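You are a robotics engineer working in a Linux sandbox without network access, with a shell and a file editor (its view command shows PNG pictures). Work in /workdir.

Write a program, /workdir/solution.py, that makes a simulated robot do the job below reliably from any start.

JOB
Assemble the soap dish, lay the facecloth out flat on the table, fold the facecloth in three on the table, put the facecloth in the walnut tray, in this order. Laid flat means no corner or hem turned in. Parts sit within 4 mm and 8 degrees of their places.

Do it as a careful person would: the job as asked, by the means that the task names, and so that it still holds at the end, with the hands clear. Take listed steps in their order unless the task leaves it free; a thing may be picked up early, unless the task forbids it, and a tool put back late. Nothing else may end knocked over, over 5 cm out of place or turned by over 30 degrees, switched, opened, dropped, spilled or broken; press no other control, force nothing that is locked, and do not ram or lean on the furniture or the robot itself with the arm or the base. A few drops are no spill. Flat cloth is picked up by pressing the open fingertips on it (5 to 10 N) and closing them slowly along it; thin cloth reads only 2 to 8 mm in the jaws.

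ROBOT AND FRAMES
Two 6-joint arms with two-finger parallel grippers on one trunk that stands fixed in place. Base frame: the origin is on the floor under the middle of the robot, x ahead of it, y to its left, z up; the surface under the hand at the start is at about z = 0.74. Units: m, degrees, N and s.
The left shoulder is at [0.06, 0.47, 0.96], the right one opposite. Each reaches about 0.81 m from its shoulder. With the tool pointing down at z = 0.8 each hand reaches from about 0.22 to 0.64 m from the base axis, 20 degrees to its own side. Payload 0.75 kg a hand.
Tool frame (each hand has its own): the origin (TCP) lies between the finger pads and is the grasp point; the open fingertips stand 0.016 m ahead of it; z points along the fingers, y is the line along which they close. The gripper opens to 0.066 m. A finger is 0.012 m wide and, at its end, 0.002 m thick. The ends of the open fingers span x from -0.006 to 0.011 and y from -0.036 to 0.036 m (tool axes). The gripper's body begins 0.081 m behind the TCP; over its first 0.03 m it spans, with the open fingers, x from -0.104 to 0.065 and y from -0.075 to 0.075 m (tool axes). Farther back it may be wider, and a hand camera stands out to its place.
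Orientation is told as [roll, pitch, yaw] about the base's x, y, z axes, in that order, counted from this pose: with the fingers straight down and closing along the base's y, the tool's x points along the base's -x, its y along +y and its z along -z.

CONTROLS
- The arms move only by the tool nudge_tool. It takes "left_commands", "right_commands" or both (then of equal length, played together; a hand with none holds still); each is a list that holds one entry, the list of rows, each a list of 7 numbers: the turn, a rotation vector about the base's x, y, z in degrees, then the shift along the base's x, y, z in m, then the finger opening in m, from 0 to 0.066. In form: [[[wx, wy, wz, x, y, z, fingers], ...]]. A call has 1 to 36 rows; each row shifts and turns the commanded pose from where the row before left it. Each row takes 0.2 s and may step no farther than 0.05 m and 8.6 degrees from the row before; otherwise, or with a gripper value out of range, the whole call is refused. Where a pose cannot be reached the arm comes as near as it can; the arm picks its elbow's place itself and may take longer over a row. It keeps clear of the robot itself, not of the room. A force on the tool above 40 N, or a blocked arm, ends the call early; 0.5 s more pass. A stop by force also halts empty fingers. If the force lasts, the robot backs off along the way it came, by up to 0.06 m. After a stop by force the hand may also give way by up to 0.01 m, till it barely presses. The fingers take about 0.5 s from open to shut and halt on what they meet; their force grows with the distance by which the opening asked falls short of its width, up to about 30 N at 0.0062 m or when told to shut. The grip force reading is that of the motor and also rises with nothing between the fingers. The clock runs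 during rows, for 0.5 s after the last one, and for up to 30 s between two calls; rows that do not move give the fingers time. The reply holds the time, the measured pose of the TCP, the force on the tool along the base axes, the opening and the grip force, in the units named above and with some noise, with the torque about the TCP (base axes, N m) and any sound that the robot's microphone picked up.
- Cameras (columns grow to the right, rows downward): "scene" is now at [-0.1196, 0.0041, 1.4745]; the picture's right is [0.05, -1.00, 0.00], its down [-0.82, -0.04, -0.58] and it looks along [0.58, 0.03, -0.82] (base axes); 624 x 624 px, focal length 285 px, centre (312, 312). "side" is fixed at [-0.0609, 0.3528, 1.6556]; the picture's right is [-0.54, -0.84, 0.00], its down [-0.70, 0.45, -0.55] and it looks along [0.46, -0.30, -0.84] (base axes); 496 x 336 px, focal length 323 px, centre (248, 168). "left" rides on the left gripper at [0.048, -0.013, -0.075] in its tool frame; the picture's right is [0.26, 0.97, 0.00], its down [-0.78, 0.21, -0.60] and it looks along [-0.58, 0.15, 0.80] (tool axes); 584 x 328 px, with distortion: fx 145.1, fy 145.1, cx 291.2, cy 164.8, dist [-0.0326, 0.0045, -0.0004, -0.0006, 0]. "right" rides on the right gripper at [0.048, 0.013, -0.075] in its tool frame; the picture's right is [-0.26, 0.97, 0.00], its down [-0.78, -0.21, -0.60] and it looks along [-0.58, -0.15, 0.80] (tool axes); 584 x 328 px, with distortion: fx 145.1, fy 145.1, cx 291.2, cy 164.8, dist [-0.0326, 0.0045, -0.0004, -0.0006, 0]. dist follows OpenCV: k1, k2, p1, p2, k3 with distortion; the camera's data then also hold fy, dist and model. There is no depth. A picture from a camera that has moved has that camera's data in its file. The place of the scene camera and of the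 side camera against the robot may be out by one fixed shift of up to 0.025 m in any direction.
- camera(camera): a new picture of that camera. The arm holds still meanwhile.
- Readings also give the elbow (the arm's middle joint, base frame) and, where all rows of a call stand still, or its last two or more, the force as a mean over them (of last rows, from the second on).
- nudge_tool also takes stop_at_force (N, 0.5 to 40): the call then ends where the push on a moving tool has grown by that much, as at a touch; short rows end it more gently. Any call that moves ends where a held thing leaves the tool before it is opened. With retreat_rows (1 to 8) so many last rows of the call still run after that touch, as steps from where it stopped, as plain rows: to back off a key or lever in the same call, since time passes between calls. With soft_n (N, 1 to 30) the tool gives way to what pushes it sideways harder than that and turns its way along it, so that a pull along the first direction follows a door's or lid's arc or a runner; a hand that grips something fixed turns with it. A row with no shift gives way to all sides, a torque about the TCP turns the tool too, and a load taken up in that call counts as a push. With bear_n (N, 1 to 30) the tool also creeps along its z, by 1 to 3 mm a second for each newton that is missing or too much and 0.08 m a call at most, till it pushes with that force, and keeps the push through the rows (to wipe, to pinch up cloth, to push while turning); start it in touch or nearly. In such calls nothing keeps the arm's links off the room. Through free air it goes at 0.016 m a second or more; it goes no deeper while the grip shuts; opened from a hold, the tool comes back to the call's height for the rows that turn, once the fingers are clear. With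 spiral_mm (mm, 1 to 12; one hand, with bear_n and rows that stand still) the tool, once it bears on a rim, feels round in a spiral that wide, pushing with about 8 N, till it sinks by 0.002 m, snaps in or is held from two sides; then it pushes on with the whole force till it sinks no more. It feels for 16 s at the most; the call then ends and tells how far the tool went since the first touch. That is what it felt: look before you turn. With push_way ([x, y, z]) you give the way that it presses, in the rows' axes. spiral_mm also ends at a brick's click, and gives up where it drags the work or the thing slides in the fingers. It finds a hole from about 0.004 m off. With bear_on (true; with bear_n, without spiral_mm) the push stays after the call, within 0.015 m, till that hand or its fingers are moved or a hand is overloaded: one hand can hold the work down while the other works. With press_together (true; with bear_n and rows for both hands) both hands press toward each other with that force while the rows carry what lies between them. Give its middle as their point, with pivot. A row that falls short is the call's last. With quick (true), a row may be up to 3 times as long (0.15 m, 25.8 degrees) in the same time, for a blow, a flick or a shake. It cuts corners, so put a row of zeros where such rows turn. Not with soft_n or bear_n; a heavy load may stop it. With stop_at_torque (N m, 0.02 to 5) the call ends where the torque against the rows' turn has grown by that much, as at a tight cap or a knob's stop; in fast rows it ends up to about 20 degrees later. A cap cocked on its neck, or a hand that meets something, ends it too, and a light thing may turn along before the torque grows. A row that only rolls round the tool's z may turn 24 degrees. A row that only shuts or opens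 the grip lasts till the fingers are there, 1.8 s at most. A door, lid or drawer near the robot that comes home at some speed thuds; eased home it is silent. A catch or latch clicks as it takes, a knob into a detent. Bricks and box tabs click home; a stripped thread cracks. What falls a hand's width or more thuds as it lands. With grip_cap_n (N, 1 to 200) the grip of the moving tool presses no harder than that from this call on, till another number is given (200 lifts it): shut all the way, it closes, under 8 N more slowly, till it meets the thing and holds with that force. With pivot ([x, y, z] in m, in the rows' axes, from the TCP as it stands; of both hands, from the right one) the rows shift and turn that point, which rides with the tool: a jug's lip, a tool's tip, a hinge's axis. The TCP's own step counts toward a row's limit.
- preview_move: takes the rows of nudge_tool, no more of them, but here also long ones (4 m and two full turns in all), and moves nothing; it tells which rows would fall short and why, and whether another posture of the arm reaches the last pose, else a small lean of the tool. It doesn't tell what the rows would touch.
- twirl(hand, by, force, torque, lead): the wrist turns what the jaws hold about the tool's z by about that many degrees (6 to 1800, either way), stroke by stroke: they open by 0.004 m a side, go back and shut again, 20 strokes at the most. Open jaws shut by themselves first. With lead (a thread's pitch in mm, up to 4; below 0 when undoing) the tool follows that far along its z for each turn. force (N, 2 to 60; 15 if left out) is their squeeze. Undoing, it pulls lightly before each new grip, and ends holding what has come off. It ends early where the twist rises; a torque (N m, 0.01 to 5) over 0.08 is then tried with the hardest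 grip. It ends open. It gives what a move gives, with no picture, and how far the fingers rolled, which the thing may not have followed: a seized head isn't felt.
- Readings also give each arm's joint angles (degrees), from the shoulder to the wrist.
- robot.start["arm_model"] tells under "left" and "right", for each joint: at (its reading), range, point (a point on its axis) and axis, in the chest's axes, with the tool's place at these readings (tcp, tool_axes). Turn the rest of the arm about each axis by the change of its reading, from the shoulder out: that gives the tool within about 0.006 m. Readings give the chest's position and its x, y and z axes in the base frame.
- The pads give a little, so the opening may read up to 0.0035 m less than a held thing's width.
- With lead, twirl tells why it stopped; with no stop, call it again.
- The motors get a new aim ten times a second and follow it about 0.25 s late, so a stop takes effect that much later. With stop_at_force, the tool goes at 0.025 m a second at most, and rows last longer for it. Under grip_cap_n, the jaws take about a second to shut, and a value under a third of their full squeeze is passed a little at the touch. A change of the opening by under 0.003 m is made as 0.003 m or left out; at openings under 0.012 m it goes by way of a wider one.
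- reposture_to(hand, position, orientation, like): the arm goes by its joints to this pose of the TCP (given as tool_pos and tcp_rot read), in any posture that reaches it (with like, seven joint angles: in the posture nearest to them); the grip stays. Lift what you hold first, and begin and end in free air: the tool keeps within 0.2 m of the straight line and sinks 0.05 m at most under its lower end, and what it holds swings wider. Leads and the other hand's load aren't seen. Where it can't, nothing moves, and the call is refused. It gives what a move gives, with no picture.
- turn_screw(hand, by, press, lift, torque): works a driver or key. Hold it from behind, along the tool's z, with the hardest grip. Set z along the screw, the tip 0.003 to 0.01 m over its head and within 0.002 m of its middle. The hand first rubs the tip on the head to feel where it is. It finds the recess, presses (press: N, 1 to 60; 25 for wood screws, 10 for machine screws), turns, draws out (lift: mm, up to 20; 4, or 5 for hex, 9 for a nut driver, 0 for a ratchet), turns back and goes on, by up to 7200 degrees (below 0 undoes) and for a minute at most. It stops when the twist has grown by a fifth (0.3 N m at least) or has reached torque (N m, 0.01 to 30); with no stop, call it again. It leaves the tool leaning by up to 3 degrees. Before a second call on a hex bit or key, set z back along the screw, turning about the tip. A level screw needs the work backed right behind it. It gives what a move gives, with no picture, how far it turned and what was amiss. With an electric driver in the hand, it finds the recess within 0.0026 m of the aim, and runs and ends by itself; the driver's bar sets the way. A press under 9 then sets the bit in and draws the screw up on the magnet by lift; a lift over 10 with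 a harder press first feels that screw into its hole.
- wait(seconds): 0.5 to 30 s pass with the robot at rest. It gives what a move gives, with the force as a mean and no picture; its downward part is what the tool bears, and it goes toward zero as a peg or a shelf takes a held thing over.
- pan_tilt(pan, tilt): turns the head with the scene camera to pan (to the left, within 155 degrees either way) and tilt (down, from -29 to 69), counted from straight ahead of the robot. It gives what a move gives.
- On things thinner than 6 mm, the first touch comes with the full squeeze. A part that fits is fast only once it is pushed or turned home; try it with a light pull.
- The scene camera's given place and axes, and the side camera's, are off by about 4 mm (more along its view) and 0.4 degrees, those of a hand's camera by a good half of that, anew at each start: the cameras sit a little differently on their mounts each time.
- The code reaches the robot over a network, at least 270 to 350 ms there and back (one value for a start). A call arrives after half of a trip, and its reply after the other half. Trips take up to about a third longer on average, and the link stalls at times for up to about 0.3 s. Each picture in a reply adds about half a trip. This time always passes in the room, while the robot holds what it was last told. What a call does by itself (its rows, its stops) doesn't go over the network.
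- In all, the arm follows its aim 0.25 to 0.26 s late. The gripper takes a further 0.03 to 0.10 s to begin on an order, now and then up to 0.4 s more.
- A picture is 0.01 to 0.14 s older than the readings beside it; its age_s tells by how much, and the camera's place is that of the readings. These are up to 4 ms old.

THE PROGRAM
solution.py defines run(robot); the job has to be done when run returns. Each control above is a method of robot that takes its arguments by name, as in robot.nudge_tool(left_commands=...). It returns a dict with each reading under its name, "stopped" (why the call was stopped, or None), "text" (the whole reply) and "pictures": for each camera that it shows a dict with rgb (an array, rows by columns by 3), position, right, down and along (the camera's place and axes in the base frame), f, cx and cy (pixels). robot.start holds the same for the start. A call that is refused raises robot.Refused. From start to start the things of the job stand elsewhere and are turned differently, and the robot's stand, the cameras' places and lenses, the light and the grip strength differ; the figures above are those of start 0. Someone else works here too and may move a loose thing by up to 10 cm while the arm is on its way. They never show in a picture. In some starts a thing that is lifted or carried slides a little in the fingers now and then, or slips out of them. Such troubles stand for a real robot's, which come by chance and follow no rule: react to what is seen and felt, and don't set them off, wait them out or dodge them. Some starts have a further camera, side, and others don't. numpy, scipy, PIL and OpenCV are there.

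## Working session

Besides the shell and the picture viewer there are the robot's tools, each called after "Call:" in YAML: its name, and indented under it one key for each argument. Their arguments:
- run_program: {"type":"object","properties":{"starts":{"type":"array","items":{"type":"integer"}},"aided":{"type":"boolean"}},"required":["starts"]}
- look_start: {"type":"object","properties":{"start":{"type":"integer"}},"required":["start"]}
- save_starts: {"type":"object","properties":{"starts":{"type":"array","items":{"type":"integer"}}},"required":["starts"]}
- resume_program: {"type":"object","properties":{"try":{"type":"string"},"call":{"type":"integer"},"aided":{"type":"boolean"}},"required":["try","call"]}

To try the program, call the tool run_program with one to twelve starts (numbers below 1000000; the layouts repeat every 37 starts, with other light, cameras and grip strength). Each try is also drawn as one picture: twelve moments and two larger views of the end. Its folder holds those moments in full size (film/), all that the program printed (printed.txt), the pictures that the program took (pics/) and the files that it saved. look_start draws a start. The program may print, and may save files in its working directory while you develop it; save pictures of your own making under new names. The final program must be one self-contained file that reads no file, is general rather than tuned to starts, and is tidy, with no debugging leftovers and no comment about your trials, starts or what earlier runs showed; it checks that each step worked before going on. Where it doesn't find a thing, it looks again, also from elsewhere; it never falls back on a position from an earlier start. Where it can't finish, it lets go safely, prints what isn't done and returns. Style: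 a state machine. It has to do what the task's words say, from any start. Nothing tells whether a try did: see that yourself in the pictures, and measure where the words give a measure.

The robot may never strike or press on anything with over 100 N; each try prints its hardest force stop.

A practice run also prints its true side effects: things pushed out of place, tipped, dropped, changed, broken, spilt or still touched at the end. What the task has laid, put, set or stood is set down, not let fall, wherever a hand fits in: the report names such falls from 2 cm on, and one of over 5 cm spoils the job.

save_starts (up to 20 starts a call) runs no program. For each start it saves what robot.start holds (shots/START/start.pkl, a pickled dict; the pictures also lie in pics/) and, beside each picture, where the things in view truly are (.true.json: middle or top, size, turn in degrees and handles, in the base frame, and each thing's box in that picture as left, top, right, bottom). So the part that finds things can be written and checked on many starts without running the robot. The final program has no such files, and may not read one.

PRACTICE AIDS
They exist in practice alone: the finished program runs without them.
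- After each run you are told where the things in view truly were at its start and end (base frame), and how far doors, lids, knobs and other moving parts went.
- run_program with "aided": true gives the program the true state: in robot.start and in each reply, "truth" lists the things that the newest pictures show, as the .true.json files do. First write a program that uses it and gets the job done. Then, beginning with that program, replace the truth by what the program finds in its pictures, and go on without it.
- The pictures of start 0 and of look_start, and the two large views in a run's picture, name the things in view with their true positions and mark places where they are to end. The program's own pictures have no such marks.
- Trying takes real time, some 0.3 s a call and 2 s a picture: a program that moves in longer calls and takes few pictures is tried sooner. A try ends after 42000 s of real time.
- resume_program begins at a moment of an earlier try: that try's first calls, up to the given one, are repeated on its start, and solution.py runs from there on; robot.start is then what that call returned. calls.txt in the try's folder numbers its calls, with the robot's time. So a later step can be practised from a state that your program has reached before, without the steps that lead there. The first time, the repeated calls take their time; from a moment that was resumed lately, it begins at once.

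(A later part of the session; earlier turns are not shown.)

Call:
run_program:
  starts: [5]
  aided: true

```text
start 5: the program ran to its end; ended at 214 s after 65 calls; force stops 0; side effects: none; picture: runs/023_start5/film.png
truly, at the start (base frame, m): china soap dish middle [0.304, 0.111, 0.755], turned 2.0 degrees; bamboo soap rack middle [0.3, 0.211, 0.756], turned 2.0 degrees; pink rose soap middle [0.297, 0.299, 0.758], turned 2.0 degrees; facecloth middle [0.521, 0.145, 0.757], its own corners [[0.62, 0.116, 0.771], [0.537, 0.179, 0.742], [0.547, 0.207, 0.762], [0.458, 0.026, 0.743]], 34% lying open; table top [0.588, -0.229, 0.74], turned 90.0 degrees; walnut tray top [0.384, -0.415, 0.746], turned 85.0 degrees; grey soap tray middle [0.3, 0.199, 0.746], turned -88.0 degrees; walnut tray middle [0.384, -0.415, 0.753], turned -95.0 degrees
truly, at the end (base frame, m): china soap dish middle [0.304, 0.111, 0.755], turned 2.0 degrees; bamboo soap rack middle [0.3, 0.211, 0.756], turned 2.0 degrees; pink rose soap middle [0.297, 0.299, 0.758], turned 2.0 degrees; facecloth middle [0.402, -0.12, 0.75], its own corners [[0.427, -0.254, 0.762], [0.406, 0.015, 0.761], [0.316, 0.007, 0.743], [0.338, -0.258, 0.749]], 38% lying open; table top [0.588, -0.229, 0.74], turned 90.0 degrees; walnut tray top [0.384, -0.415, 0.746], turned 85.0 degrees; walnut tray middle [0.384, -0.415, 0.753], turned -95.0 degrees
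  look 0 0.34 0.789 area 0.37 None t 4.7
   drag (pair 8.5) right [0.459 0.026] [ 0.284 -0.249]
      seen right [ 0.002 -0.003] 91 95
      off [0.003 0.002 0.012] [32]
      held [0.0041]
  look 2 0.65 0.775 area 0.67 ([0.236, 0.168, 0.326, 0.28], [np.float64(1.7), np.float64(0.0), np.float64(0.5), np.float64(1.6)]) t 41.4
   spread 3.7 [0.321 0.008] [ 0.287 -0.27 ]
      seen left [-0.005  0.002] 107 110
      seen right [-0.011 -0.004] 81 77
      off [-0.001 -0.     0.009] [-0.002 -0.     0.006] [0, 0]
      held [0.0043, 0.0027]
      laid at [0.284 0.001 0.767] [ 0.282 -0.26   0.766]
  look 5 0.87 0.765 area 0.86 ([0.238, 0.277, 0.314, 0.285], [np.float64(2.3), np.float64(0.0), np.float64(0.0), np.float64(2.3)]) t 77.9
   spread 0.3 [0.491 0.076] [ 0.567 -0.191]
      seen left [0.002 0.   ] 90 91
      seen right [0.002 0.   ] 89 90
      off [ 0.001 -0.     0.012] [ 0.    -0.001  0.009] [8, 4]
      held [0.0032, 0.0029]
      laid at [ 0.28  -0.003  0.771] [ 0.281 -0.257  0.763]
  look 8 1.0 0.749 area 1.01 ([0.327, 0.276, 0.322, 0.277], [np.float64(0.2), np.float64(0.1), np.float64(0.0), np.float64(0.0)]) t 128.6
      seen left [-0.002  0.002] 93 95
      seen right [-0.003  0.   ] 90 94
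      off [-0.    -0.001  0.009] [-0.001 -0.001  0.005] [4, 0]
      held [0.0041, 0.0029]
      off [-0.001 -0.004  0.001] [-0.001  0.004  0.001]
  f1 True 0.67 0.758 [0.204 0.275 0.211 0.285] [-0.117, -0.112, -0.012, -0.009]
      seen left [ 0.004 -0.001] 97 98
      seen right [-0.001 -0.001] 95 93
      off [0.    0.001 0.011] [0.002 0.001 0.011] [32, 0]
      held [0.0057, 0.0038]
      off [-0.003 -0.005  0.001] [-0.002  0.007  0.005]
  f2 True 0.38 0.769 [0.138 0.287 0.133 0.267] [-0.246, -0.242, -0.155, -0.153]
```

```bash
cd /workdir; wc -l dev/*.py; cat dev/a_motion.py
```

```text
  220 dev/a_motion.py
  328 dev/b_vision.py
  117 dev/c_eyes.py
  100 dev/d_cloth.py
   25 dev/dbg.py
   55 dev/e_base.py
   58 dev/exp.py
  133 dev/f_handle.py
  117 dev/g_spread.py
   86 dev/lib0.py
   20 dev/sheet.py
   28 dev/t_cal.py
   26 dev/t_col.py
   22 dev/t_finger.py
   45 dev/t_finger2.py
   48 dev/t_fit.py
   16 dev/t_heap.py
   22 dev/t_leaf.py
   33 dev/t_out.py
   21 dev/t_place.py
   28 dev/t_plan.py
   13 dev/t_search.py
   43 dev/t_shape.py
   10 dev/t_x.py
   21 dev/util.py
   14 dev/x_tour.py
 1649 total
import copy

import cv2
import numpy as np
from scipy import ndimage, spatial
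from scipy.spatial.transform import Rotation

HANDS = ("left", "right")
UP = np.array([0.0, 0.0, 1.0])

# ---------------------------------------------------------------- the arms

SHOULDER = {"left": np.array([0.06, 0.47, 0.96]), "right": np.array([0.06, -0.47, 0.96])}
UPPER_ARM, UPPER_ARM_BEND, FOREARM, TOOL_LENGTH = 0.30585, 11.227, 0.3, 0.1997
FINGERTIP = 0.016
OPEN = 0.066
JOINT_GIVE = np.array([0.40, 0.45, 0.38, 2.5, 1.4, 2.5])                # degrees per N m
FRICTION_RISING = np.array([-0.25, -1.45, -1.4, -0.05, -0.25, -0.04])   # N m, refined on the way
FRICTION_FALLING = np.array([0.2, 2.6, 1.85, 0.05, 0.25, 0.02])


def unit(v):
    v = np.asarray(v, float)
    return v / max(np.linalg.norm(v), 1e-12)


def heading(v):
    return float(np.degrees(np.arctan2(v[1], v[0])))


def way(degrees):
    return np.array([np.cos(np.radians(degrees)), np.sin(np.radians(degrees))])


def wrap(degrees, period=360.0):
    return (degrees + period / 2) % period - period / 2


def at(xy, z):
    return np.array([xy[0], xy[1], z], float)


def turn(vector):
    return Rotation.from_rotvec(vector, degrees=True).as_matrix()


def turn_between(start, end):
    return Rotation.from_matrix(end @ start.T).as_rotvec(degrees=True)


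def rot_z(degrees):
    c, s = way(degrees)
    return np.array([[c, -s, 0], [s, c, 0], [0, 0, 1.0]])


def rot_y(degrees):
    c, s = way(degrees)
    return np.array([[c, 0, s], [0, 1.0, 0], [-s, 0, c]])


def pointing(yaw, lean=0.0, toward=0.0):
    """Tool axes with the fingers down, turned by yaw, their tips then leant toward a heading."""
    c, s = way(toward)
    return turn(lean * np.array([s, -c, 0.0])) @ rot_z(yaw) @ np.diag([-1.0, 1.0, -1.0])


def forward(hand, q):
    """TCP place, tool axes, and each joint's axis and a point on it."""
    waist = rot_z(q[0])
    elbow = SHOULDER[hand] + UPPER_ARM * (waist @ rot_y(q[1] + UPPER_ARM_BEND))[:, 2]
    forearm = waist @ rot_y(q[1] + q[2])
    wrist = elbow + FOREARM * forearm[:, 2]
    rolled = forearm @ rot_z(q[3])
    tool = rolled @ rot_y(q[4]) @ rot_z(q[5])
    axes = np.array([UP, waist[:, 1], waist[:, 1], forearm[:, 2], rolled[:, 1], tool[:, 2]])
    points = np.array([SHOULDER[hand], SHOULDER[hand], elbow, wrist, wrist, wrist])
    return wrist + TOOL_LENGTH * tool[:, 2], tool, axes, points


def inverse(hand, position, tool):
    w = position - TOOL_LENGTH * tool[:, 2] - SHOULDER[hand]
    d = np.linalg.norm(w)
    slope = np.degrees(np.arctan2(np.hypot(w[0], w[1]), w[2]))
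    above = np.degrees(np.arccos(np.clip((UPPER_ARM**2 + d * d - FOREARM**2) / (2 * UPPER_ARM * d), -1, 1)))
    below = np.degrees(np.arccos(np.clip((FOREARM**2 + d * d - UPPER_ARM**2) / (2 * FOREARM * d), -1, 1)))
    shoulder = slope - above - UPPER_ARM_BEND
    m = (rot_z(heading(w)) @ rot_y(slope + below)).T @ tool
    return np.array([heading(w), shoulder, slope + below - shoulder, heading(m[:2, 2]),
                     np.degrees(np.arccos(np.clip(m[2, 2], -1, 1))), heading([-m[2, 0], m[2, 1]])])


def reachable(hand, position, tool):
    q = inverse(hand, position, tool)
    return -60 < q[1] < 60 and 42 < q[2] < 160 and abs(q[3]) < 120 and 15 < q[4] < 116 and abs(q[5]) < 165


def reaching(hand, position, yaw, lean=0):
    """The most upright tool axes with this yaw that the arm can hold at a place."""
    outward = heading(position - SHOULDER[hand])
    for degrees in range(lean, 85):
        tool = pointing(yaw, degrees, outward)
        if reachable(hand, position, tool):
            return tool
    return pointing(yaw, 60, outward)


class Arms:
    """Moves both hands along paths, leading each joint by what its friction holds back."""

    def __init__(self, robot):
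        self.robot = robot
        self.reply = robot.start
        self.offsets = {h: np.zeros(6) for h in HANDS}
        self.jaw = {h: 0.0 if self.reply[h + "_gripper_force"] > 8 else min(self.width(h), OPEN) for h in HANDS}
        self.friction = {h: {1: FRICTION_RISING.copy(), -1: FRICTION_FALLING.copy()} for h in HANDS}

    def joints(self, hand):
        """The joint angles as the motors read them."""
        turned = Rotation.from_euler("xyz", self.reply[hand + "_tcp_rot"], degrees=True).as_matrix()
        return inverse(hand, np.array(self.reply[hand + "_tool_pos"], float), turned @ pointing(0))

    def pose(self, hand):
        return forward(hand, self.joints(hand) + self.offsets[hand])[:2]

    def position(self, hand):
        return self.pose(hand)[0]

    def tool(self, hand):
        return self.pose(hand)[1]

    def width(self, hand):
        return float(self.reply[hand + "_grip_width"])

    def torques(self, hand):
        _, _, axes, points = forward(hand, self.joints(hand))
        arm = np.cross(axes[:3], points[3] - points[:3]) @ np.array(self.reply[hand + "_force"], float)
        return np.r_[arm, axes[3:] @ np.array(self.reply[hand + "_wrist_torque"], float)]

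    def send(self, rows, **options):
        count = max(len(r) for r in rows.values())
        rows = {h: [[float(x) for x in row] for row in r] + [[0.0] * 6 + [float(r[-1][6])]] * (count - len(r))
                for h, r in rows.items()}
        for first in range(0, count, 36):
            part = {h: r[first:first + 36] for h, r in rows.items()}
            self.reply = self.robot.nudge_tool(**{h + "_commands": [r] for h, r in part.items()}, **options)
            self.jaw.update({h: r[-1][6] for h, r in part.items()})
            if self.reply["stopped"] or "out of reach" in self.reply["text"]:
                return False
        return True

    def wait(self, seconds):
        self.reply = self.robot.wait(seconds=seconds)

    def follow(self, paths, step=0.025, twist=6.0, jaw=None, settle=False, free=True, **options):
        """paths: for each hand the same number of (position, tool axes), passed together."""
        poses = {h: [self.pose(h)] for h in paths}
        for goals in zip(*paths.values()):
            legs = {h: (poses[h][-1], p - poses[h][-1][0], turn_between(poses[h][-1][1], tool))
                    for h, (p, tool) in zip(paths, goals)}
            count = int(np.ceil(max(max(np.linalg.norm(shift) / step, np.linalg.norm(spin) / twist, 1e-6)
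                                    for _, shift, spin in legs.values())))
            for h, ((p, tool), shift, spin) in legs.items():
                poses[h] += [(p + shift * k / count, turn(spin * k / count) @ tool) for k in range(1, count + 1)]
        rows, runs = {}, {}
        for h in paths:
            steps, runs[h] = self.lead(h, poses[h])
            rows[h] = steps
        rows = self.within_limits(rows)
        rows = {h: [list(s) + [self.jaw[h] if jaw is None else jaw] for s in r] for h, r in rows.items()}
        done = self.send(rows, **options)
        if settle:
            self.wait(0.5)
        if done and free:
            for h in paths:
                torques = self.torques(h)
                for j in np.flatnonzero(np.abs(runs[h]) > (0.8 if settle else 3.0)):
                    known = self.friction[h][int(np.sign(runs[h][j]))]
                    known[j] += (0.8 if settle else 0.3) * np.clip(torques[j] - known[j], -0.6, 0.6)
        return done

    def lead(self, hand, poses):
        """Steps of the commanded pose that make the real one pass these poses; each joint's last run."""
        lag = -JOINT_GIVE * self.torques(hand)
        rising, falling = (-JOINT_GIVE * self.friction[hand][s] for s in (1, -1))
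        q = inverse(hand, *poses[0]) - self.offsets[hand]
        position, tool = forward(hand, q + lag)[:2]
        steps, run = [], np.zeros(6)
        for pose in poses[1:]:
            change = wrap(inverse(hand, *pose) - self.offsets[hand] - q)
            q = q + change
            run = np.where(run * change > 0, run + change, change)
            lag = np.clip(lag, falling, rising)
            lag = lag + (np.where(change > 0, rising, falling) - lag) * np.minimum(np.abs(change) / 0.25, 1.0)
            new_position, new_tool = forward(hand, q + lag)[:2]
            steps.append(np.r_[turn_between(tool, new_tool), new_position - position])
            position, tool = new_position, new_tool
        return steps, run

    @staticmethod
    def within_limits(rows):
        cut = {h: [] for h in rows}
        for steps in zip(*rows.values()):
            count = int(max(max(np.linalg.norm(s[:3]) / 8.4, np.linalg.norm(s[3:]) / 0.048) for s in steps)) + 1
            for h, s in zip(rows, steps):
                cut[h] += [s / count] * count
        return cut

    def go(self, goals, within=None, tries=3, **options):
        """Moves each hand to a (position, tool axes); with `within`, corrects till it is that near."""
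        done = self.follow({h: [g] for h, g in goals.items()}, **options)
        for _ in range(tries if within and done else 0):
            off = {h: [g] for h, g in goals.items() if np.linalg.norm(self.position(h) - g[0]) > within}
            if not off:
                break
            self.follow(off)
        return done

    def jaws(self, hands, opening, rows=1, **options):
        return self.send({h: [[0.0] * 6 + [w] for w in np.linspace(self.jaw[h], opening, rows + 1)[1:]]
                          for h in hands}, **options)
```

```bash
cd /workdir; cat dev/b_vision.py; cat dev/c_eyes.py
```

```text
from a_motion import *  # JOIN

# ---------------------------------------------------------------- pictures

TABLE = 0.74
FARTHEST = 0.72
MIX = np.array([[1 / 3, 2, 0], [1 / 3, -2, 2], [1 / 3, 0, -2]], np.float32)


def shades(rgb):
    """Brightness, redness and yellowness on a log scale, where light and colour cast only add."""
    return np.log(np.asarray(rgb, np.float32) + 12) @ MIX


class View:
    """A picture with its camera. The rows of `axes` are the picture's right, down and along."""

    def __init__(self, picture):
        self.rgb = np.asarray(picture["rgb"], np.float32)
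        self.shades = shades(cv2.GaussianBlur(self.rgb, (0, 0), 0.6))
        self.eye = np.array(picture["position"], float)
        u, _, v = np.linalg.svd(np.array([picture["right"], picture["down"], picture["along"]], float))
        self.axes = u @ v
        self.lens = np.array([[picture["f"], 0, picture["cx"] - 0.5],
                              [0, picture.get("fy", picture["f"]), picture["cy"] - 0.5], [0, 0, 1]])
        self.dist = np.array(picture.get("dist", np.zeros(5)), float)
        self.clear = np.ones(self.rgb.shape[:2], np.float32)

    def posed(self, eye, axes):
        view = copy.copy(self)
        view.eye, view.axes = eye, axes
        return view

    def hide_fingers(self):
        """Marks the black fingers, which reach in from the lower edge of a hand camera's picture."""
        dark = (cv2.blur(self.rgb, (3, 3)).max(2) < 62).astype(np.uint8)
        bulk = cv2.morphologyEx(dark, cv2.MORPH_OPEN, np.ones((9, 9), np.uint8))
        labels = cv2.connectedComponents(bulk)[1]
        fingers = np.isin(labels, labels[-12][labels[-12] > 0]).astype(np.uint8)
        for _ in range(14):
            fingers = cv2.dilate(fingers, np.ones((3, 3), np.uint8)) & dark
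        self.clear = 1.0 - cv2.dilate(fingers, np.ones((7, 7), np.uint8)).astype(np.float32)

    def shows(self, thing):
        return self.sample(self.clear, self.pixels(np.c_[thing.corners(), [thing.foot[2]] * 4])[None]).sum() > 1.5

    def wood(self):
        """The shades of the bare table top in this picture."""
        pixels = Plan((0.45, 0.0), 0.4, 0.008).pixels(self, TABLE)
        seen = self.sample(self.shades, pixels)[self.sample(self.clear, pixels) > 0.9]
        wood = seen[(seen[:, 0] > 4.6) & (seen[:, 2] > 0.15)]
        return np.median(wood, axis=0) if len(wood) > 50 else shades(WOOD)

    def pixels(self, points, eye=None, axes=None):
        d = (np.asarray(points, float) - (self.eye if eye is None else eye)) @ (self.axes if axes is None else axes).T
        depth = np.maximum(d[..., 2], 0.3 * np.hypot(d[..., 0], d[..., 1]) + 1e-9)
        x, y = d[..., 0] / depth, d[..., 1] / depth
        k1, k2, p1, p2, k3 = self.dist
        r2 = x * x + y * y
        gain = 1 + r2 * (k1 + r2 * (k2 + r2 * k3))
        x, y = x * gain + 2 * p1 * x * y + p2 * (r2 + 2 * x * x), y * gain + p1 * (r2 + 2 * y * y) + 2 * p2 * x * y
        return np.stack([self.lens[0, 0] * x + self.lens[0, 2], self.lens[1, 1] * y + self.lens[1, 2]], -1)

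    def on_level(self, pixels, z):
        flat = cv2.undistortPoints(np.asarray(pixels, float).reshape(-1, 1, 2), self.lens, self.dist)[:, 0]
        rays = np.c_[flat, np.ones(len(flat))] @ self.axes
        return self.eye + rays * ((z - self.eye[2]) / np.minimum(rays[:, 2:], -1e-3))

    def sample(self, image, pixels):
        pixels = np.asarray(pixels, np.float32)
        return cv2.remap(image, pixels[..., 0], pixels[..., 1], cv2.INTER_LINEAR, borderValue=0)


class Plan:
    """A square of the table seen from straight above: rows run along x, columns along y."""

    def __init__(self, centre, half, grain, yaw=0.0):
        self.centre, self.grain = np.array(centre[:2], float), grain
        self.middle = int(round(half / grain))
        self.turn = rot_z(yaw)[:2, :2]

    def places(self, cells):
        return self.centre + (np.asarray(cells, float) - self.middle) * self.grain @ self.turn.T

    def cells(self, places):
        return (np.asarray(places, float)[..., :2] - self.centre) @ self.turn / self.grain + self.middle

    def grid(self):
        return self.places(np.moveaxis(np.indices((2 * self.middle + 1,) * 2), 0, -1))

    def pixels(self, view, z):
        grid = self.grid()
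        return view.pixels(np.dstack([grid, np.full(grid.shape[:2], z)]))


# ---------------------------------------------------------------- rigid things

GREY, WOOD, WHITE, SHADOW = (130, 133, 138), (205, 170, 120), (232, 229, 225), (50, 48, 45)


class Shape:
    """A rounded box standing on its foot. `tell` weighs the shades so that the box is the higher."""

    def __init__(self, size, colour, tell, corner, rounding=0.0, taper=0.0, grounds=(GREY, WOOD)):
        self.size, self.colour, self.tell = np.array(size), colour, np.array(tell, np.float32)
        self.corner, self.rounding, self.taper, self.grounds = corner, rounding, taper, grounds
        self.count = (self.size / 2 - corner) / 0.002

    def pattern(self, x, y, ground):
        inside = (np.abs(x) < self.size[0] / 2) & (np.abs(y) < self.size[1] / 2)
        return np.where(inside[..., None], self.colour, ground)

    def sides(self):
        """Points of the footprint's straight sides and their outward normals."""
        points, normals = [], []
        for k in (0, 1):
            run = self.size[1 - k] / 2 - self.corner
            along = np.linspace(-run, run, int(np.clip(round(self.count[1 - k]), 8, 30)))
            for sign in (-1, 1):
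                points.append(np.outer(along, np.eye(3)[1 - k]) + sign * self.size[k] / 2 * np.eye(3)[k])
                normals.append(np.tile(sign * np.eye(3)[k], (len(along), 1)))
        return np.vstack(points), np.vstack(normals)

    def outline(self, eye):
        """Points of the outline seen from `eye`, their tangents, outward normals and weights."""
        points, normals = self.sides()
        top = points + (self.size[2] - self.rounding) * UP - self.rounding * normals
        foot = points + self.rounding * UP - (self.rounding + self.taper) * normals
        tangents = np.cross(UP, normals)
        facing = np.einsum("ij,ij->i", np.cross(tangents, top - foot), eye - top) > 0
        core = np.where(facing[:, None], foot, top)
        across = np.cross(tangents, eye - core)
        across /= np.linalg.norm(across, axis=1, keepdims=True)
        return core + self.rounding * across, tangents, across, np.where(facing, 0.35, 1.0)


class Slats(Shape):
    """The rack: four slats on two cross bars."""
    WIDTH, PITCH = 0.010, 0.016

    def pattern(self, x, y, ground):
        inside = (np.abs(x) < self.size[0] / 2) & (np.abs(y) < self.size[1] / 2)
        slat = np.abs(y % self.PITCH - self.PITCH / 2) < self.WIDTH / 2
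        gap = 0.75 * np.array(SHADOW) + 0.25 * np.array(ground)
        return np.where(inside[..., None], np.where(slat[..., None], self.colour, gap), ground)

    def outline(self, eye):
        points, normals, ends = [], [], []
        for middle in (np.arange(4) - 1.5) * self.PITCH:
            for sign in (-1, 1):
                for x in np.linspace(-0.048, 0.048, 14):
                    points.append([x, middle + sign * self.WIDTH / 2, self.size[2]])
                    normals.append([0, sign, 0])
                for y in (-0.002, 0, 0.002):
                    points.append([sign * self.size[0] / 2, middle + y, self.size[2]])
                    normals.append([sign, 0, 0])
        points, normals = np.array(points), np.array(normals, float)
        facing = np.einsum("ij,ij->i", normals, eye - points) > 0.004
        return points, np.cross(UP, normals), normals, np.where(facing, 0.15, 1.0)


class Fingertips:
    """The edges of the open fingers near their tips, in the tool's axes."""
    tell = np.array([-1.0, 0.0, 0.0])

    @staticmethod
    def outline(eye):
        far, near = np.array([-0.0006, 0.0324, 0.015]), np.array([0.0094, 0.0326, 0.015])
        lines = [(far, near, (0, 0, 1), np.linspace(0.3, 0.7, 4)),
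                 (far, (-0.0122, 0.0355, -0.02), (-1, 0, 0), np.linspace(0.1, 0.8, 8)),
                 (near, (0.0112, 0.048, -0.004), (1, 0, 0), np.linspace(0.15, 0.8, 8))]
        rows = [(mirror * (start + share * (end - start)), mirror * unit(end - start), outward)
                for mirror in np.array([[1, 1, 1], [1, -1, 1]]) for start, end, outward, shares in lines for share in shares]
        return *np.moveaxis(np.array(rows), 1, 0), np.ones(len(rows))


SHAPES = {
    "fingertips": Fingertips,
    "dish": Shape((0.1177, 0.0694, 0.0183), WHITE, (1.0, 0.0, -0.6), 0.012, 0.001, 0.002),
    "rack": Slats((0.105, 0.058, 0.0203), (215, 190, 130), (0.8, 0.0, 0.6), 0.0, grounds=(GREY, WOOD, WHITE)),
    "soap": Shape((0.0762, 0.0484, 0.0235), (232, 170, 175), (0.2, 0.8, -0.4), 0.009, 0.006, 0.001),
    "grey tray": Shape((0.150, 0.290, 0.013), GREY, (0.0, -0.4, -0.8), 0.02, 0.001, 0.003, (WOOD,)),
    "walnut tray": Shape((0.348, 0.188, 0.025), (110, 75, 58), (-0.5, 0.9, -0.5), 0.025, 0.002, 0.001, (WOOD,)),
}


class Thing:
    """A shape at a place: `foot` is the middle of its underside, `axes` its own axes as columns."""

    def __init__(self, name, foot, axes):
        self.name, self.shape = name, SHAPES[name]
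        self.foot, self.axes = np.array(foot, float), axes

    @property
    def yaw(self):
        return wrap(heading(self.axes[:, 0]), 180)

    def moved(self, by):
        """The thing moved by x, y, yaw and, if they are given, by z, roll and pitch."""
        x, y, yaw, z, roll, pitch = np.r_[by, np.zeros(6 - len(by))]
        return Thing(self.name, self.foot + [x, y, z], turn([roll, pitch, yaw]) @ self.axes)

    def corners(self, margin=0.0):
        half = self.shape.size[:2] / 2 + margin
        return self.foot[:2] + (np.array([[1, 1], [-1, 1], [-1, -1], [1, -1]]) * half) @ self.axes[:2, :2].T

    def distance(self, places):
        """How far places on the table lie outside its footprint."""
        own = np.abs((np.asarray(places)[..., :2] - self.foot[:2]) @ self.axes[:2, :2])
        beyond = own - self.shape.size[:2] / 2 + self.shape.corner
        return np.linalg.norm(np.maximum(beyond, 0), axis=-1) + np.minimum(beyond.max(-1), 0) - self.shape.corner


def search(view, name, foot_z, centre, reach, yaws=range(-90, 90, 6)):
    """Best match of a shape's pattern within `reach` of a place: (likeness up to 1, Thing)."""
    shape = SHAPES[name]
    grain = 0.002 if shape.size[0] * shape.size[1] < 0.02 else 0.005
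    half = np.round((shape.size[:2] / 2 + 5 * grain) / grain).astype(int)
    x, y = np.meshgrid(*[np.arange(-h, h + 1) * grain for h in half], indexing="ij")
    patterns = [shades(cv2.GaussianBlur(shape.pattern(x, y, g).astype(np.float32), (0, 0), 0.9)) for g in shape.grounds]
    whole = Plan(centre, reach + np.linalg.norm(half) * grain, grain)
    pixels = whole.pixels(view, foot_z + 0.8 * shape.size[2])
    clear = view.sample(view.clear, pixels)[..., None]
    seen = view.sample(view.shades, pixels)
    filled = np.where((clear > 0.9) & (whole.grid()[..., :1] < FARTHEST), seen, shades(shape.grounds[0]))
    best = (-1.0, None)
    for yaw in yaws:
        plan = Plan(centre, whole.middle * grain, grain, yaw)
        spin = cv2.getRotationMatrix2D((whole.middle,) * 2, -yaw, 1.0)
        image = cv2.warpAffine(filled, spin, filled.shape[:2], borderMode=cv2.BORDER_REPLICATE)
        span = int(reach / grain)
        low = whole.middle - span - half
        image = image[low[0]:image.shape[0] - low[0], low[1]:image.shape[1] - low[1]]
        mean = cv2.blur(image, tuple(2 * half[::-1] + 1))
        spread = np.sqrt(np.maximum(cv2.blur(image * image, tuple(2 * half[::-1] + 1)) - mean * mean, 0).sum(2))
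        spread = spread[half[0]:-half[0], half[1]:-half[1]]
        for pattern in patterns:
            contrast = np.sqrt(pattern.var((0, 1)).sum())
            likeness = cv2.matchTemplate(image, pattern, cv2.TM_CCOEFF_NORMED) * np.minimum(spread / (0.6 * contrast), 1)
            hue = (mean[half[0]:-half[0], half[1]:-half[1]] - pattern.mean((0, 1)))[..., 1:]
            likeness -= np.maximum(np.linalg.norm(hue, axis=2) - 0.35, 0)
            cell = np.unravel_index(np.argmax(likeness), likeness.shape)
            if likeness[cell] > best[0]:
                best = (float(likeness[cell]), Thing(name, at(plan.places(low + half + cell), foot_z), rot_z(yaw)))
    return best


def search_tray(view, name, centre, reach):
    """Where a tray's footprint covers most of its colour, with bare table round it: (likeness, Thing)."""
    size, grain = SHAPES[name].size, 0.005
    plan = Plan(centre, reach + 0.23, grain)
    pixels = plan.pixels(view, TABLE + 0.7 * size[2])
    light, red, yellow = np.moveaxis(view.sample(view.shades, pixels) - view.wood(), -1, 0)
    if name == "walnut tray":
        tray, other = (light < -0.25) & (red > 0.08) & (red - yellow > 0.15), light > -0.22
    else:
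        tray, other = (yellow < -0.27) & (light > -0.75) & (red > -0.7), (yellow > -0.2) & (light > -1.0)
    votes = (tray.astype(np.float32) - other) * (view.sample(view.clear, pixels) > 0.9) * (plan.grid()[..., 0] < FARTHEST)
    best = (-1.0, None)
    for yaw in range(-90, 90, 3):
        outside = (np.abs(Plan((0, 0), 0.23, grain, -yaw).grid()) - size[:2] / 2).max(-1)
        inner, ring = outside < 0, (outside >= 0) & (outside < 0.025)
        likeness = cv2.matchTemplate(votes, np.float32(0.65 * inner / inner.sum() - 0.35 * ring / ring.sum()), cv2.TM_CCORR)
        cell = np.array(np.unravel_index(np.argmax(likeness), likeness.shape))
        if likeness.max() > best[0]:
            best = (float(likeness.max()), Thing(name, at(plan.places(cell + len(inner) // 2), TABLE), rot_z(yaw)))
    return best


def find_edges(view, thing, span):
    """Where the picture has an edge within `span` pixels of each point of a thing's outline.

    Returns the points (in the thing's axes), the edges' pixels, their normals and their weights."""
    points, tangents, outward, weights = thing.shape.outline((view.eye - thing.foot) @ thing.axes)
    place = lambda p: view.pixels(thing.foot + p @ thing.axes.T)
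    pixels = place(points)
    along = place(points + 0.001 * tangents) - pixels
    normals = along[:, ::-1] * [1, -1] / np.maximum(np.linalg.norm(along, axis=1, keepdims=True), 1e-9)
    normals *= np.where(np.einsum("ij,ij->i", normals, place(points + 0.001 * outward) - pixels) < 0, -1, 1)[:, None]
    offsets = np.arange(-span - 1.5, span + 1.51, 0.5)
    lines = pixels[:, None] + offsets[:, None] * normals[:, None]
    side = normals[:, None, ::-1] * [1, -1]
    colours = 12 + sum(view.sample(view.rgb, lines + k * side) for k in (-1, 0, 1)) / 3
    profile = colours / colours.max(1, keepdims=True) @ MIX @ thing.shape.tell
    fall = profile[:, :-4] - profile[:, 4:]
    offsets = offsets[2:-2]
    peak = 1 + np.argmax((fall * np.exp(-0.5 * (offsets / span) ** 2))[:, 1:-1], axis=1)
    rows = np.arange(len(peak))
    before, height, after = (fall[rows, peak + k] for k in (-1, 0, 1))
    shift = offsets[peak] + 0.25 * np.clip((after - before) / np.maximum(2 * height - before - after, 1e-6), -2, 2)
    clear = view.sample(view.clear, lines)[rows, peak + 2] * view.sample(view.clear, pixels[:, None])[:, 0] > 0.99
    weights = weights * np.clip(height / 0.15, 0, 1) * (height > 0.05)
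    keep = clear & (weights > 0)
    return points[keep], (pixels + shift[:, None] * normals)[keep], normals[keep], weights[keep]


def fit(model, spread, spans=(8, 5, 3, 2), known=None):
    """Fits numbers, each 0 give or take its `spread`, so that outlines meet the pictures' edges.

    model(numbers) gives a list of (view, eye, camera axes, thing); `known` edges of theirs are met first.
    Returns the numbers and, for each of that list, its edges and the share of its outline that met them."""
    spread = np.asarray(spread, float)
    numbers = np.zeros(len(spread))

    def misses(x):
        return [np.einsum("ij,ij->i", view.pixels(t.foot + points @ t.axes.T, eye, axes) - pixels, normals)
                for (view, eye, axes, t), (points, pixels, normals, _) in zip(model(x * spread), edges)]

    for span, edges in [(s, known) for s in (60, 20, 6) if known] + [(s, None) for s in spans]:
        edges = edges or [find_edges(view.posed(eye, axes), t, span) for view, eye, axes, t in model(numbers * spread)]
        weights = np.concatenate([e[3] for e in edges])
        now = np.concatenate(misses(numbers))
        slopes = np.stack([np.concatenate(misses(numbers + 1e-3 * e)) - now for e in np.eye(len(spread))], 1) / 1e-3
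        change = np.zeros(len(spread))
        for scale in np.geomspace(span, span / 3, 6):
            trust = 0.5 * weights / (1 + ((now + slopes @ change) / scale) ** 2) ** 2
            normal = slopes.T @ (slopes * trust[:, None]) + np.eye(len(spread))
            change = -np.linalg.solve(normal, slopes.T @ (trust * now) + numbers)
        numbers = numbers + change
    shares = [float(edge[3][np.abs(miss) < 1.0].sum() / t.shape.outline((eye - t.foot) @ t.axes)[3].sum())
              for (_, eye, _, t), miss, edge in zip(model(numbers * spread), misses(numbers), edges)]
    return numbers * spread, edges, shares


def refine(view, thing, spread=(0.006, 0.006, 5.0), spans=(6, 4, 2)):
    """Fits a thing to a picture: (share of its outline that was met, Thing, edges)."""
    by, edges, shares = fit(lambda x: [(view, view.eye, view.axes, thing.moved(x))], spread, spans)
    return shares[0], thing.moved(by), edges[0]
from b_vision import *  # JOIN

# ---------------------------------------------------------------- the cameras and the arms' errors

PARTS = ("dish", "rack", "soap")
TRAYS = ("grey tray", "walnut tray")
TRAY_FLOOR = TABLE + 0.006
ASIDE = {h: (SHOULDER[h] + [0.2, side * 0.22, 0.09], pointing(side * 20)) for h, side in zip(HANDS, (1, -1))}
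JOINT_SPREAD = [1.5, 0.8, 1.0, 3.0, 2.0, 3.0]
MOUNT_SPREAD = {"scene": [0.015] * 3 + [0.4] * 3, "left": [0.0004] * 3 + [0.23] * 3, "right": [0.0004] * 3 + [0.23] * 3}


def viewpoint(hand, target, distance, yaw, lean=0.0, toward=180.0):
    """A pose from which the hand's camera sees `target` clear of the fingers, as near as the arm gets."""
    for _ in range(40):
        tool = pointing(yaw, lean, toward)
        position = target - tool @ [0.048 - 0.1 * distance, 0.0, distance - 0.075]
        if reachable(hand, position, tool):
            break
        outward = lean * way(toward) + 3 * way(heading(target - SHOULDER[hand]))
        lean, toward = np.linalg.norm(outward), heading(outward)
    return position, tool


def camera_pose(view, mounts, offsets):
    eye, axes = mounts[view.camera]
    if view.camera not in HANDS:
        return eye, axes
    position, tool = forward(view.camera, view.joints + offsets[view.camera])[:2]
    return position + tool @ eye, axes @ tool.T


def nudged(pose, by):
    return pose[0] + by[:3], pose[1] @ turn(by[3:])


class Eyes:
    """Takes pictures and gives each the place that its camera truly had."""

    def __init__(self, arms):
        self.arms = arms
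        views = {camera: View(arms.robot.start["pictures"][camera]) for camera in MOUNT_SPREAD}
        self.mounts = {"scene": (views["scene"].eye, views["scene"].axes)}
        self.given_mounts = {}
        for hand in HANDS:
            position, tool = arms.pose(hand)
            self.given_mounts[hand] = self.mounts[hand] = ((views[hand].eye - position) @ tool, views[hand].axes @ tool)

    def look(self, camera):
        return self.view(camera, self.arms.robot.camera(camera=camera)["pictures"][camera])

    def view(self, camera, picture):
        view = View(picture)
        view.camera = camera
        if camera in HANDS:
            eye, axes = self.given_mounts[camera]
            tool = view.axes.T @ axes
            view.joints = inverse(camera, view.eye - tool @ eye, tool)
            view.hide_fingers()
        view.eye, view.axes = camera_pose(view, self.mounts, self.arms.offsets)
        return view

    def measure_mount(self, hand, views):
        """Finds a hand camera's true place on its tool from where it sees the open fingertips."""
        eye, axes = self.given_mounts[hand]
        tips = Thing("fingertips", np.zeros(3), np.eye(3))
        bare = [copy.copy(view) for view in views]
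        for view in bare:
            view.clear = np.ones_like(view.clear)
        shift, _, shares = fit(lambda x: [(v, eye + x, axes, tips) for v in bare], [0.003] * 3, (12, 8, 5, 3, 2))
        self.mount_dev = (shift, shares)  # DEV
        if max(shares) > 0.5:
            self.mounts[hand] = (eye + shift, axes)

    def calibrate(self, views, things):
        """Finds the errors of both arms and of the scene camera with which all pictures show the same things.

        Returns the things where they truly are, and for each camera how much of them it met."""
        for hand in HANDS:
            self.measure_mount(hand, [view for view in views if view.camera == hand])
        seen = []
        for view in views:
            view.eye, view.axes = camera_pose(view, self.mounts, self.arms.offsets)
            for thing in filter(view.shows, things.values()):
                likeness, found = find(view, thing.name, thing.foot, 0.08)
                if found:
                    found = found.moved([0, 0, 180 * (found.axes[:, 0] @ thing.axes[:, 0] < 0)])
                    tilts = [0.01, 0.01, 4.0] + ([0.008, 4.0, 4.0] if view.camera in HANDS else [0.012, 0.4, 0.4])
                    share, _, edges = refine(view, found, tilts, (8, 6, 4, 2))
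                    if share > 0.35:
                        seen.append((view, thing.name, edges))
        spread = np.r_[JOINT_SPREAD * 2, np.ravel(list(MOUNT_SPREAD.values())), [0.05, 0.05, 10.0] * len(things),
                       ([0.0003] * 3 + [0.06] * 3) * len(views)]

        def unpack(x):
            joints, mounts, moves, plays = np.split(x, np.cumsum([12, 18, 3 * len(things)]))
            return ({c: nudged(self.mounts[c], by) for c, by in zip(MOUNT_SPREAD, mounts.reshape(-1, 6))},
                    dict(zip(HANDS, joints.reshape(-1, 6))),
                    {n: things[n].moved(by) for n, by in zip(things, moves.reshape(-1, 3))}, plays.reshape(-1, 6))

        def model(x):
            mounts, offsets, placed, plays = unpack(x)
            poses = {view: nudged(camera_pose(view, mounts, offsets), play) for view, play in zip(views, plays)}
            return [(view, *poses[view], placed[name]) for view, name, _ in seen]

        if not seen:
            return things, dict.fromkeys(MOUNT_SPREAD, 0.0)
        numbers, _, shares = fit(model, spread, (3, 2), [edges for _, _, edges in seen])
        self.mounts, self.arms.offsets, placed, self.plays = unpack(numbers)
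        self.shares = [(views.index(v), n[:4], round(s, 2)) for (v, n, _), s in zip(seen, shares)]  # DEV
        return placed, {c: sum(s for (view, _, _), s in zip(seen, shares) if view.camera == c) for c in MOUNT_SPREAD}


def find(view, name, centre, reach, foot_z=TRAY_FLOOR):
    """Roughly where a picture shows a thing: (likeness, Thing or None)."""
    likeness, thing = search_tray(view, name, centre, reach) if name in TRAYS else search(view, name, foot_z, centre, reach)
    return likeness, thing if likeness > (0.4 if name in TRAYS else 0.45) else None
```

```bash
cd /workdir; cat dev/d_cloth.py; cat dev/e_base.py
```

```text
from c_eyes import *  # JOIN

# ---------------------------------------------------------------- the cloth in a picture

LONG, SHORT = 0.32, 0.28
CLOTH_TOP = TABLE + 0.003


def cross(a, b):
    return a[..., 0] * b[..., 1] - a[..., 1] * b[..., 0]


class Tip:
    """A point of the cloth's outline where it turns: its place, its angle and the heading into the cloth."""

    def __init__(self, index, place, angle, inward, blunt):
        self.index, self.place, self.angle, self.inward, self.blunt = index, place, angle, inward, blunt

    def doubt(self):
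        """Under 1 for what looks like a flat corner of the cloth."""
        return ((self.angle - 92) / 14) ** 2 + (max(self.blunt - 0.004, 0) / 0.003) ** 2


class Outline:
    """The cloth's outline on a level, as points STEP apart that run round it against the clock."""
    STEP = 0.002

    def __init__(self, points):
        if cross(points, np.roll(points, -1, 0)).sum() < 0:
            points = points[::-1]
        points = np.vstack([points, points[:1]])
        run = np.r_[0, np.cumsum(np.linalg.norm(np.diff(points, axis=0), axis=1))]
        self.points = np.stack([np.interp(np.arange(0, run[-1], self.STEP), run, p) for p in points.T], 1)
        self.area = cross(self.points, np.roll(self.points, -1, 0)).sum() / 2

    def stretch(self, first, last):
        return self.points[np.arange(first, last + 1) % len(self.points)]

    def tips(self):
        ahead, back = (np.roll(self.points, k, 0) - self.points for k in (-12, 12))
        angles = np.degrees(np.arctan2(cross(ahead, back), (ahead * back).sum(1))) % 360
        tips = []
        for i in np.flatnonzero((angles == ndimage.minimum_filter1d(angles, 21, mode="wrap")) & (angles < 150)):
            lines = []
            for side in (self.stretch(i + 3, i + 17), self.stretch(i - 17, i - 3)):
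                along = np.linalg.svd(side - side.mean(0))[2][0]
                lines.append((side.mean(0), along * np.sign(along @ (side.mean(0) - self.points[i]))))
            (p, u), (q, v) = lines
            angle = np.degrees(np.arctan2(cross(u, v), u @ v)) % 360
            meet = p + u * cross(q - p, v) / max(cross(u, v), 0.1)
            blunt = np.linalg.norm(self.stretch(i - 5, i + 5) - meet, axis=1).min()
            place = meet if blunt < 0.006 else self.points[i]
            tips.append(Tip(i, place, angle, heading(u) + angle / 2, blunt))
        return tips

    def rectangle(self, along):
        """Its four sharpest tips, if it fills them: near left, far left, far right, near right, seen along a heading."""
        tips = sorted(sorted(self.tips(), key=Tip.doubt)[:4], key=lambda t: (along - t.inward) % 360)
        if len(tips) < 4:
            return None
        corners = np.array([t.place for t in tips])
        spanned = cross(corners[2] - corners[0], corners[1] - corners[3]) / 2
        return tips if abs(self.area / max(spanned, 1e-6) - 1) < 0.08 else None


def sides(tips):
    """The lengths of a rectangle's left, far, right and near side."""
    corners = np.array([t.place for t in tips])
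    return np.linalg.norm(np.roll(corners, -1, 0) - corners, axis=1)


def greenness(view):
    """Near 0 on the table and under 0.2 on grey or white, but about 0.6 on the cloth."""
    light = cv2.GaussianBlur(view.rgb, (0, 0), 0.5) / np.exp(view.wood() @ np.linalg.inv(MIX)).astype(np.float32)
    return (light[..., 1] - light[..., 0]) / np.maximum(light[..., 1], 0.2)


def find_cloth(view, z=CLOTH_TOP):
    """The Outline of the largest patch of the cloth's colour on the table, or None."""
    green = greenness(view)
    x, y, _ = view.on_level(np.indices(green.shape)[::-1].reshape(2, -1).T, z).T.reshape(3, *green.shape)
    labels, count = ndimage.label((green > 0.38) & (x > 0.1) & (x < FARTHEST + 0.1) & (np.abs(y) < 0.8))
    sizes = np.bincount(labels.ravel())[1:]
    if not count or sizes.max() < 200:
        return None
    near = cv2.dilate(np.uint8(labels == 1 + np.argmax(sizes)), np.ones((7, 7), np.uint8))
    fine = cv2.resize(green * near, None, fx=4, fy=4, interpolation=cv2.INTER_CUBIC) > 0.25
    cells = max(cv2.findContours(np.uint8(fine), cv2.RETR_EXTERNAL, cv2.CHAIN_APPROX_NONE)[0], key=len)[:, 0]
    pixels = ndimage.gaussian_filter1d((cells + 0.5) / 4 - 0.5, 2.0, axis=0, mode="wrap")
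    return Outline(view.on_level(pixels, z)[:, :2])


def find_leaflet(view):
    """The places on the table that the white leaflet at the back stands on or hides."""
    plan = Plan((0.7, 0.0), 0.7, 0.01)
    light, red, yellow = np.moveaxis(view.sample(view.shades, plan.pixels(view, TABLE)) - view.wood(), -1, 0)
    grid = plan.grid()
    labels, count = ndimage.label((light > -0.15) & (yellow < -0.3) & (red > -0.7) & (np.abs(grid[..., 0] - 0.75) < 0.2))
    sizes = np.bincount(labels.ravel())[1:]
    return grid[np.isin(labels, 1 + np.flatnonzero(sizes > 30))] if count else np.zeros((0, 2))
from d_cloth import *  # JOIN

# ---------------------------------------------------------------- the job


class GiveUp(Exception):
    """The job can't be taken further."""


class Station:
    """The arms, the cameras and what is known of the things on the table."""

    def __init__(self, robot):
        self.arms = Arms(robot)
        self.eyes = Eyes(self.arms)
        self.things = {}
        self.leaflet = np.zeros((0, 2))

    def travel(self, goals, **options):
        """A move through free air, taken up again more slowly if it was stopped."""
        for step in (0.03, 0.02, 0.012):
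            if self.arms.go(goals, step=step, **options):
                return True
        return False

    def find_things(self, view):
        """Adds the things that a picture shows and that aren't known yet."""
        for name in ("soap", "dish", "rack") + TRAYS:
            near = [t.foot for t in self.things.values() if t.name != "walnut tray" and name != "walnut tray"]
            if name not in self.things:
                thing = find(view, name, *((near[0], 0.25) if near else ((0.42, 0.0), 0.55)))[1]
                if thing:
                    self.things[name] = thing

    def tour(self):
        """Pictures of both trays from each hand, for the calibration."""
        grey, walnut = (self.things[name].foot for name in TRAYS)
        views = []
        for poses in ({"left": (grey, 0.28, -5, 12), "right": (walnut, 0.36, 0, 22)},
                      {"left": (grey, 0.22, -35, 15, 90), "right": (walnut, 0.30, -65, 10, -60)},
                      {"left": (walnut, 0.48, 0, 35, -90)}, {"right": (grey, 0.36, 0, 30, 90)}):
            self.travel({**ASIDE, **{hand: viewpoint(hand, *pose) for hand, pose in poses.items()}})
            views += [self.eyes.look(hand) for hand in poses]
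        return views

    def survey(self):
        self.travel(ASIDE)
        first = self.eyes.look("scene")
        self.find_things(first)
        views = self.tour()
        self.travel(ASIDE)
        last = self.eyes.look("scene")
        self.find_things(views[0])
        self.things, met = self.eyes.calibrate([first] + views, self.things)
        return met
```

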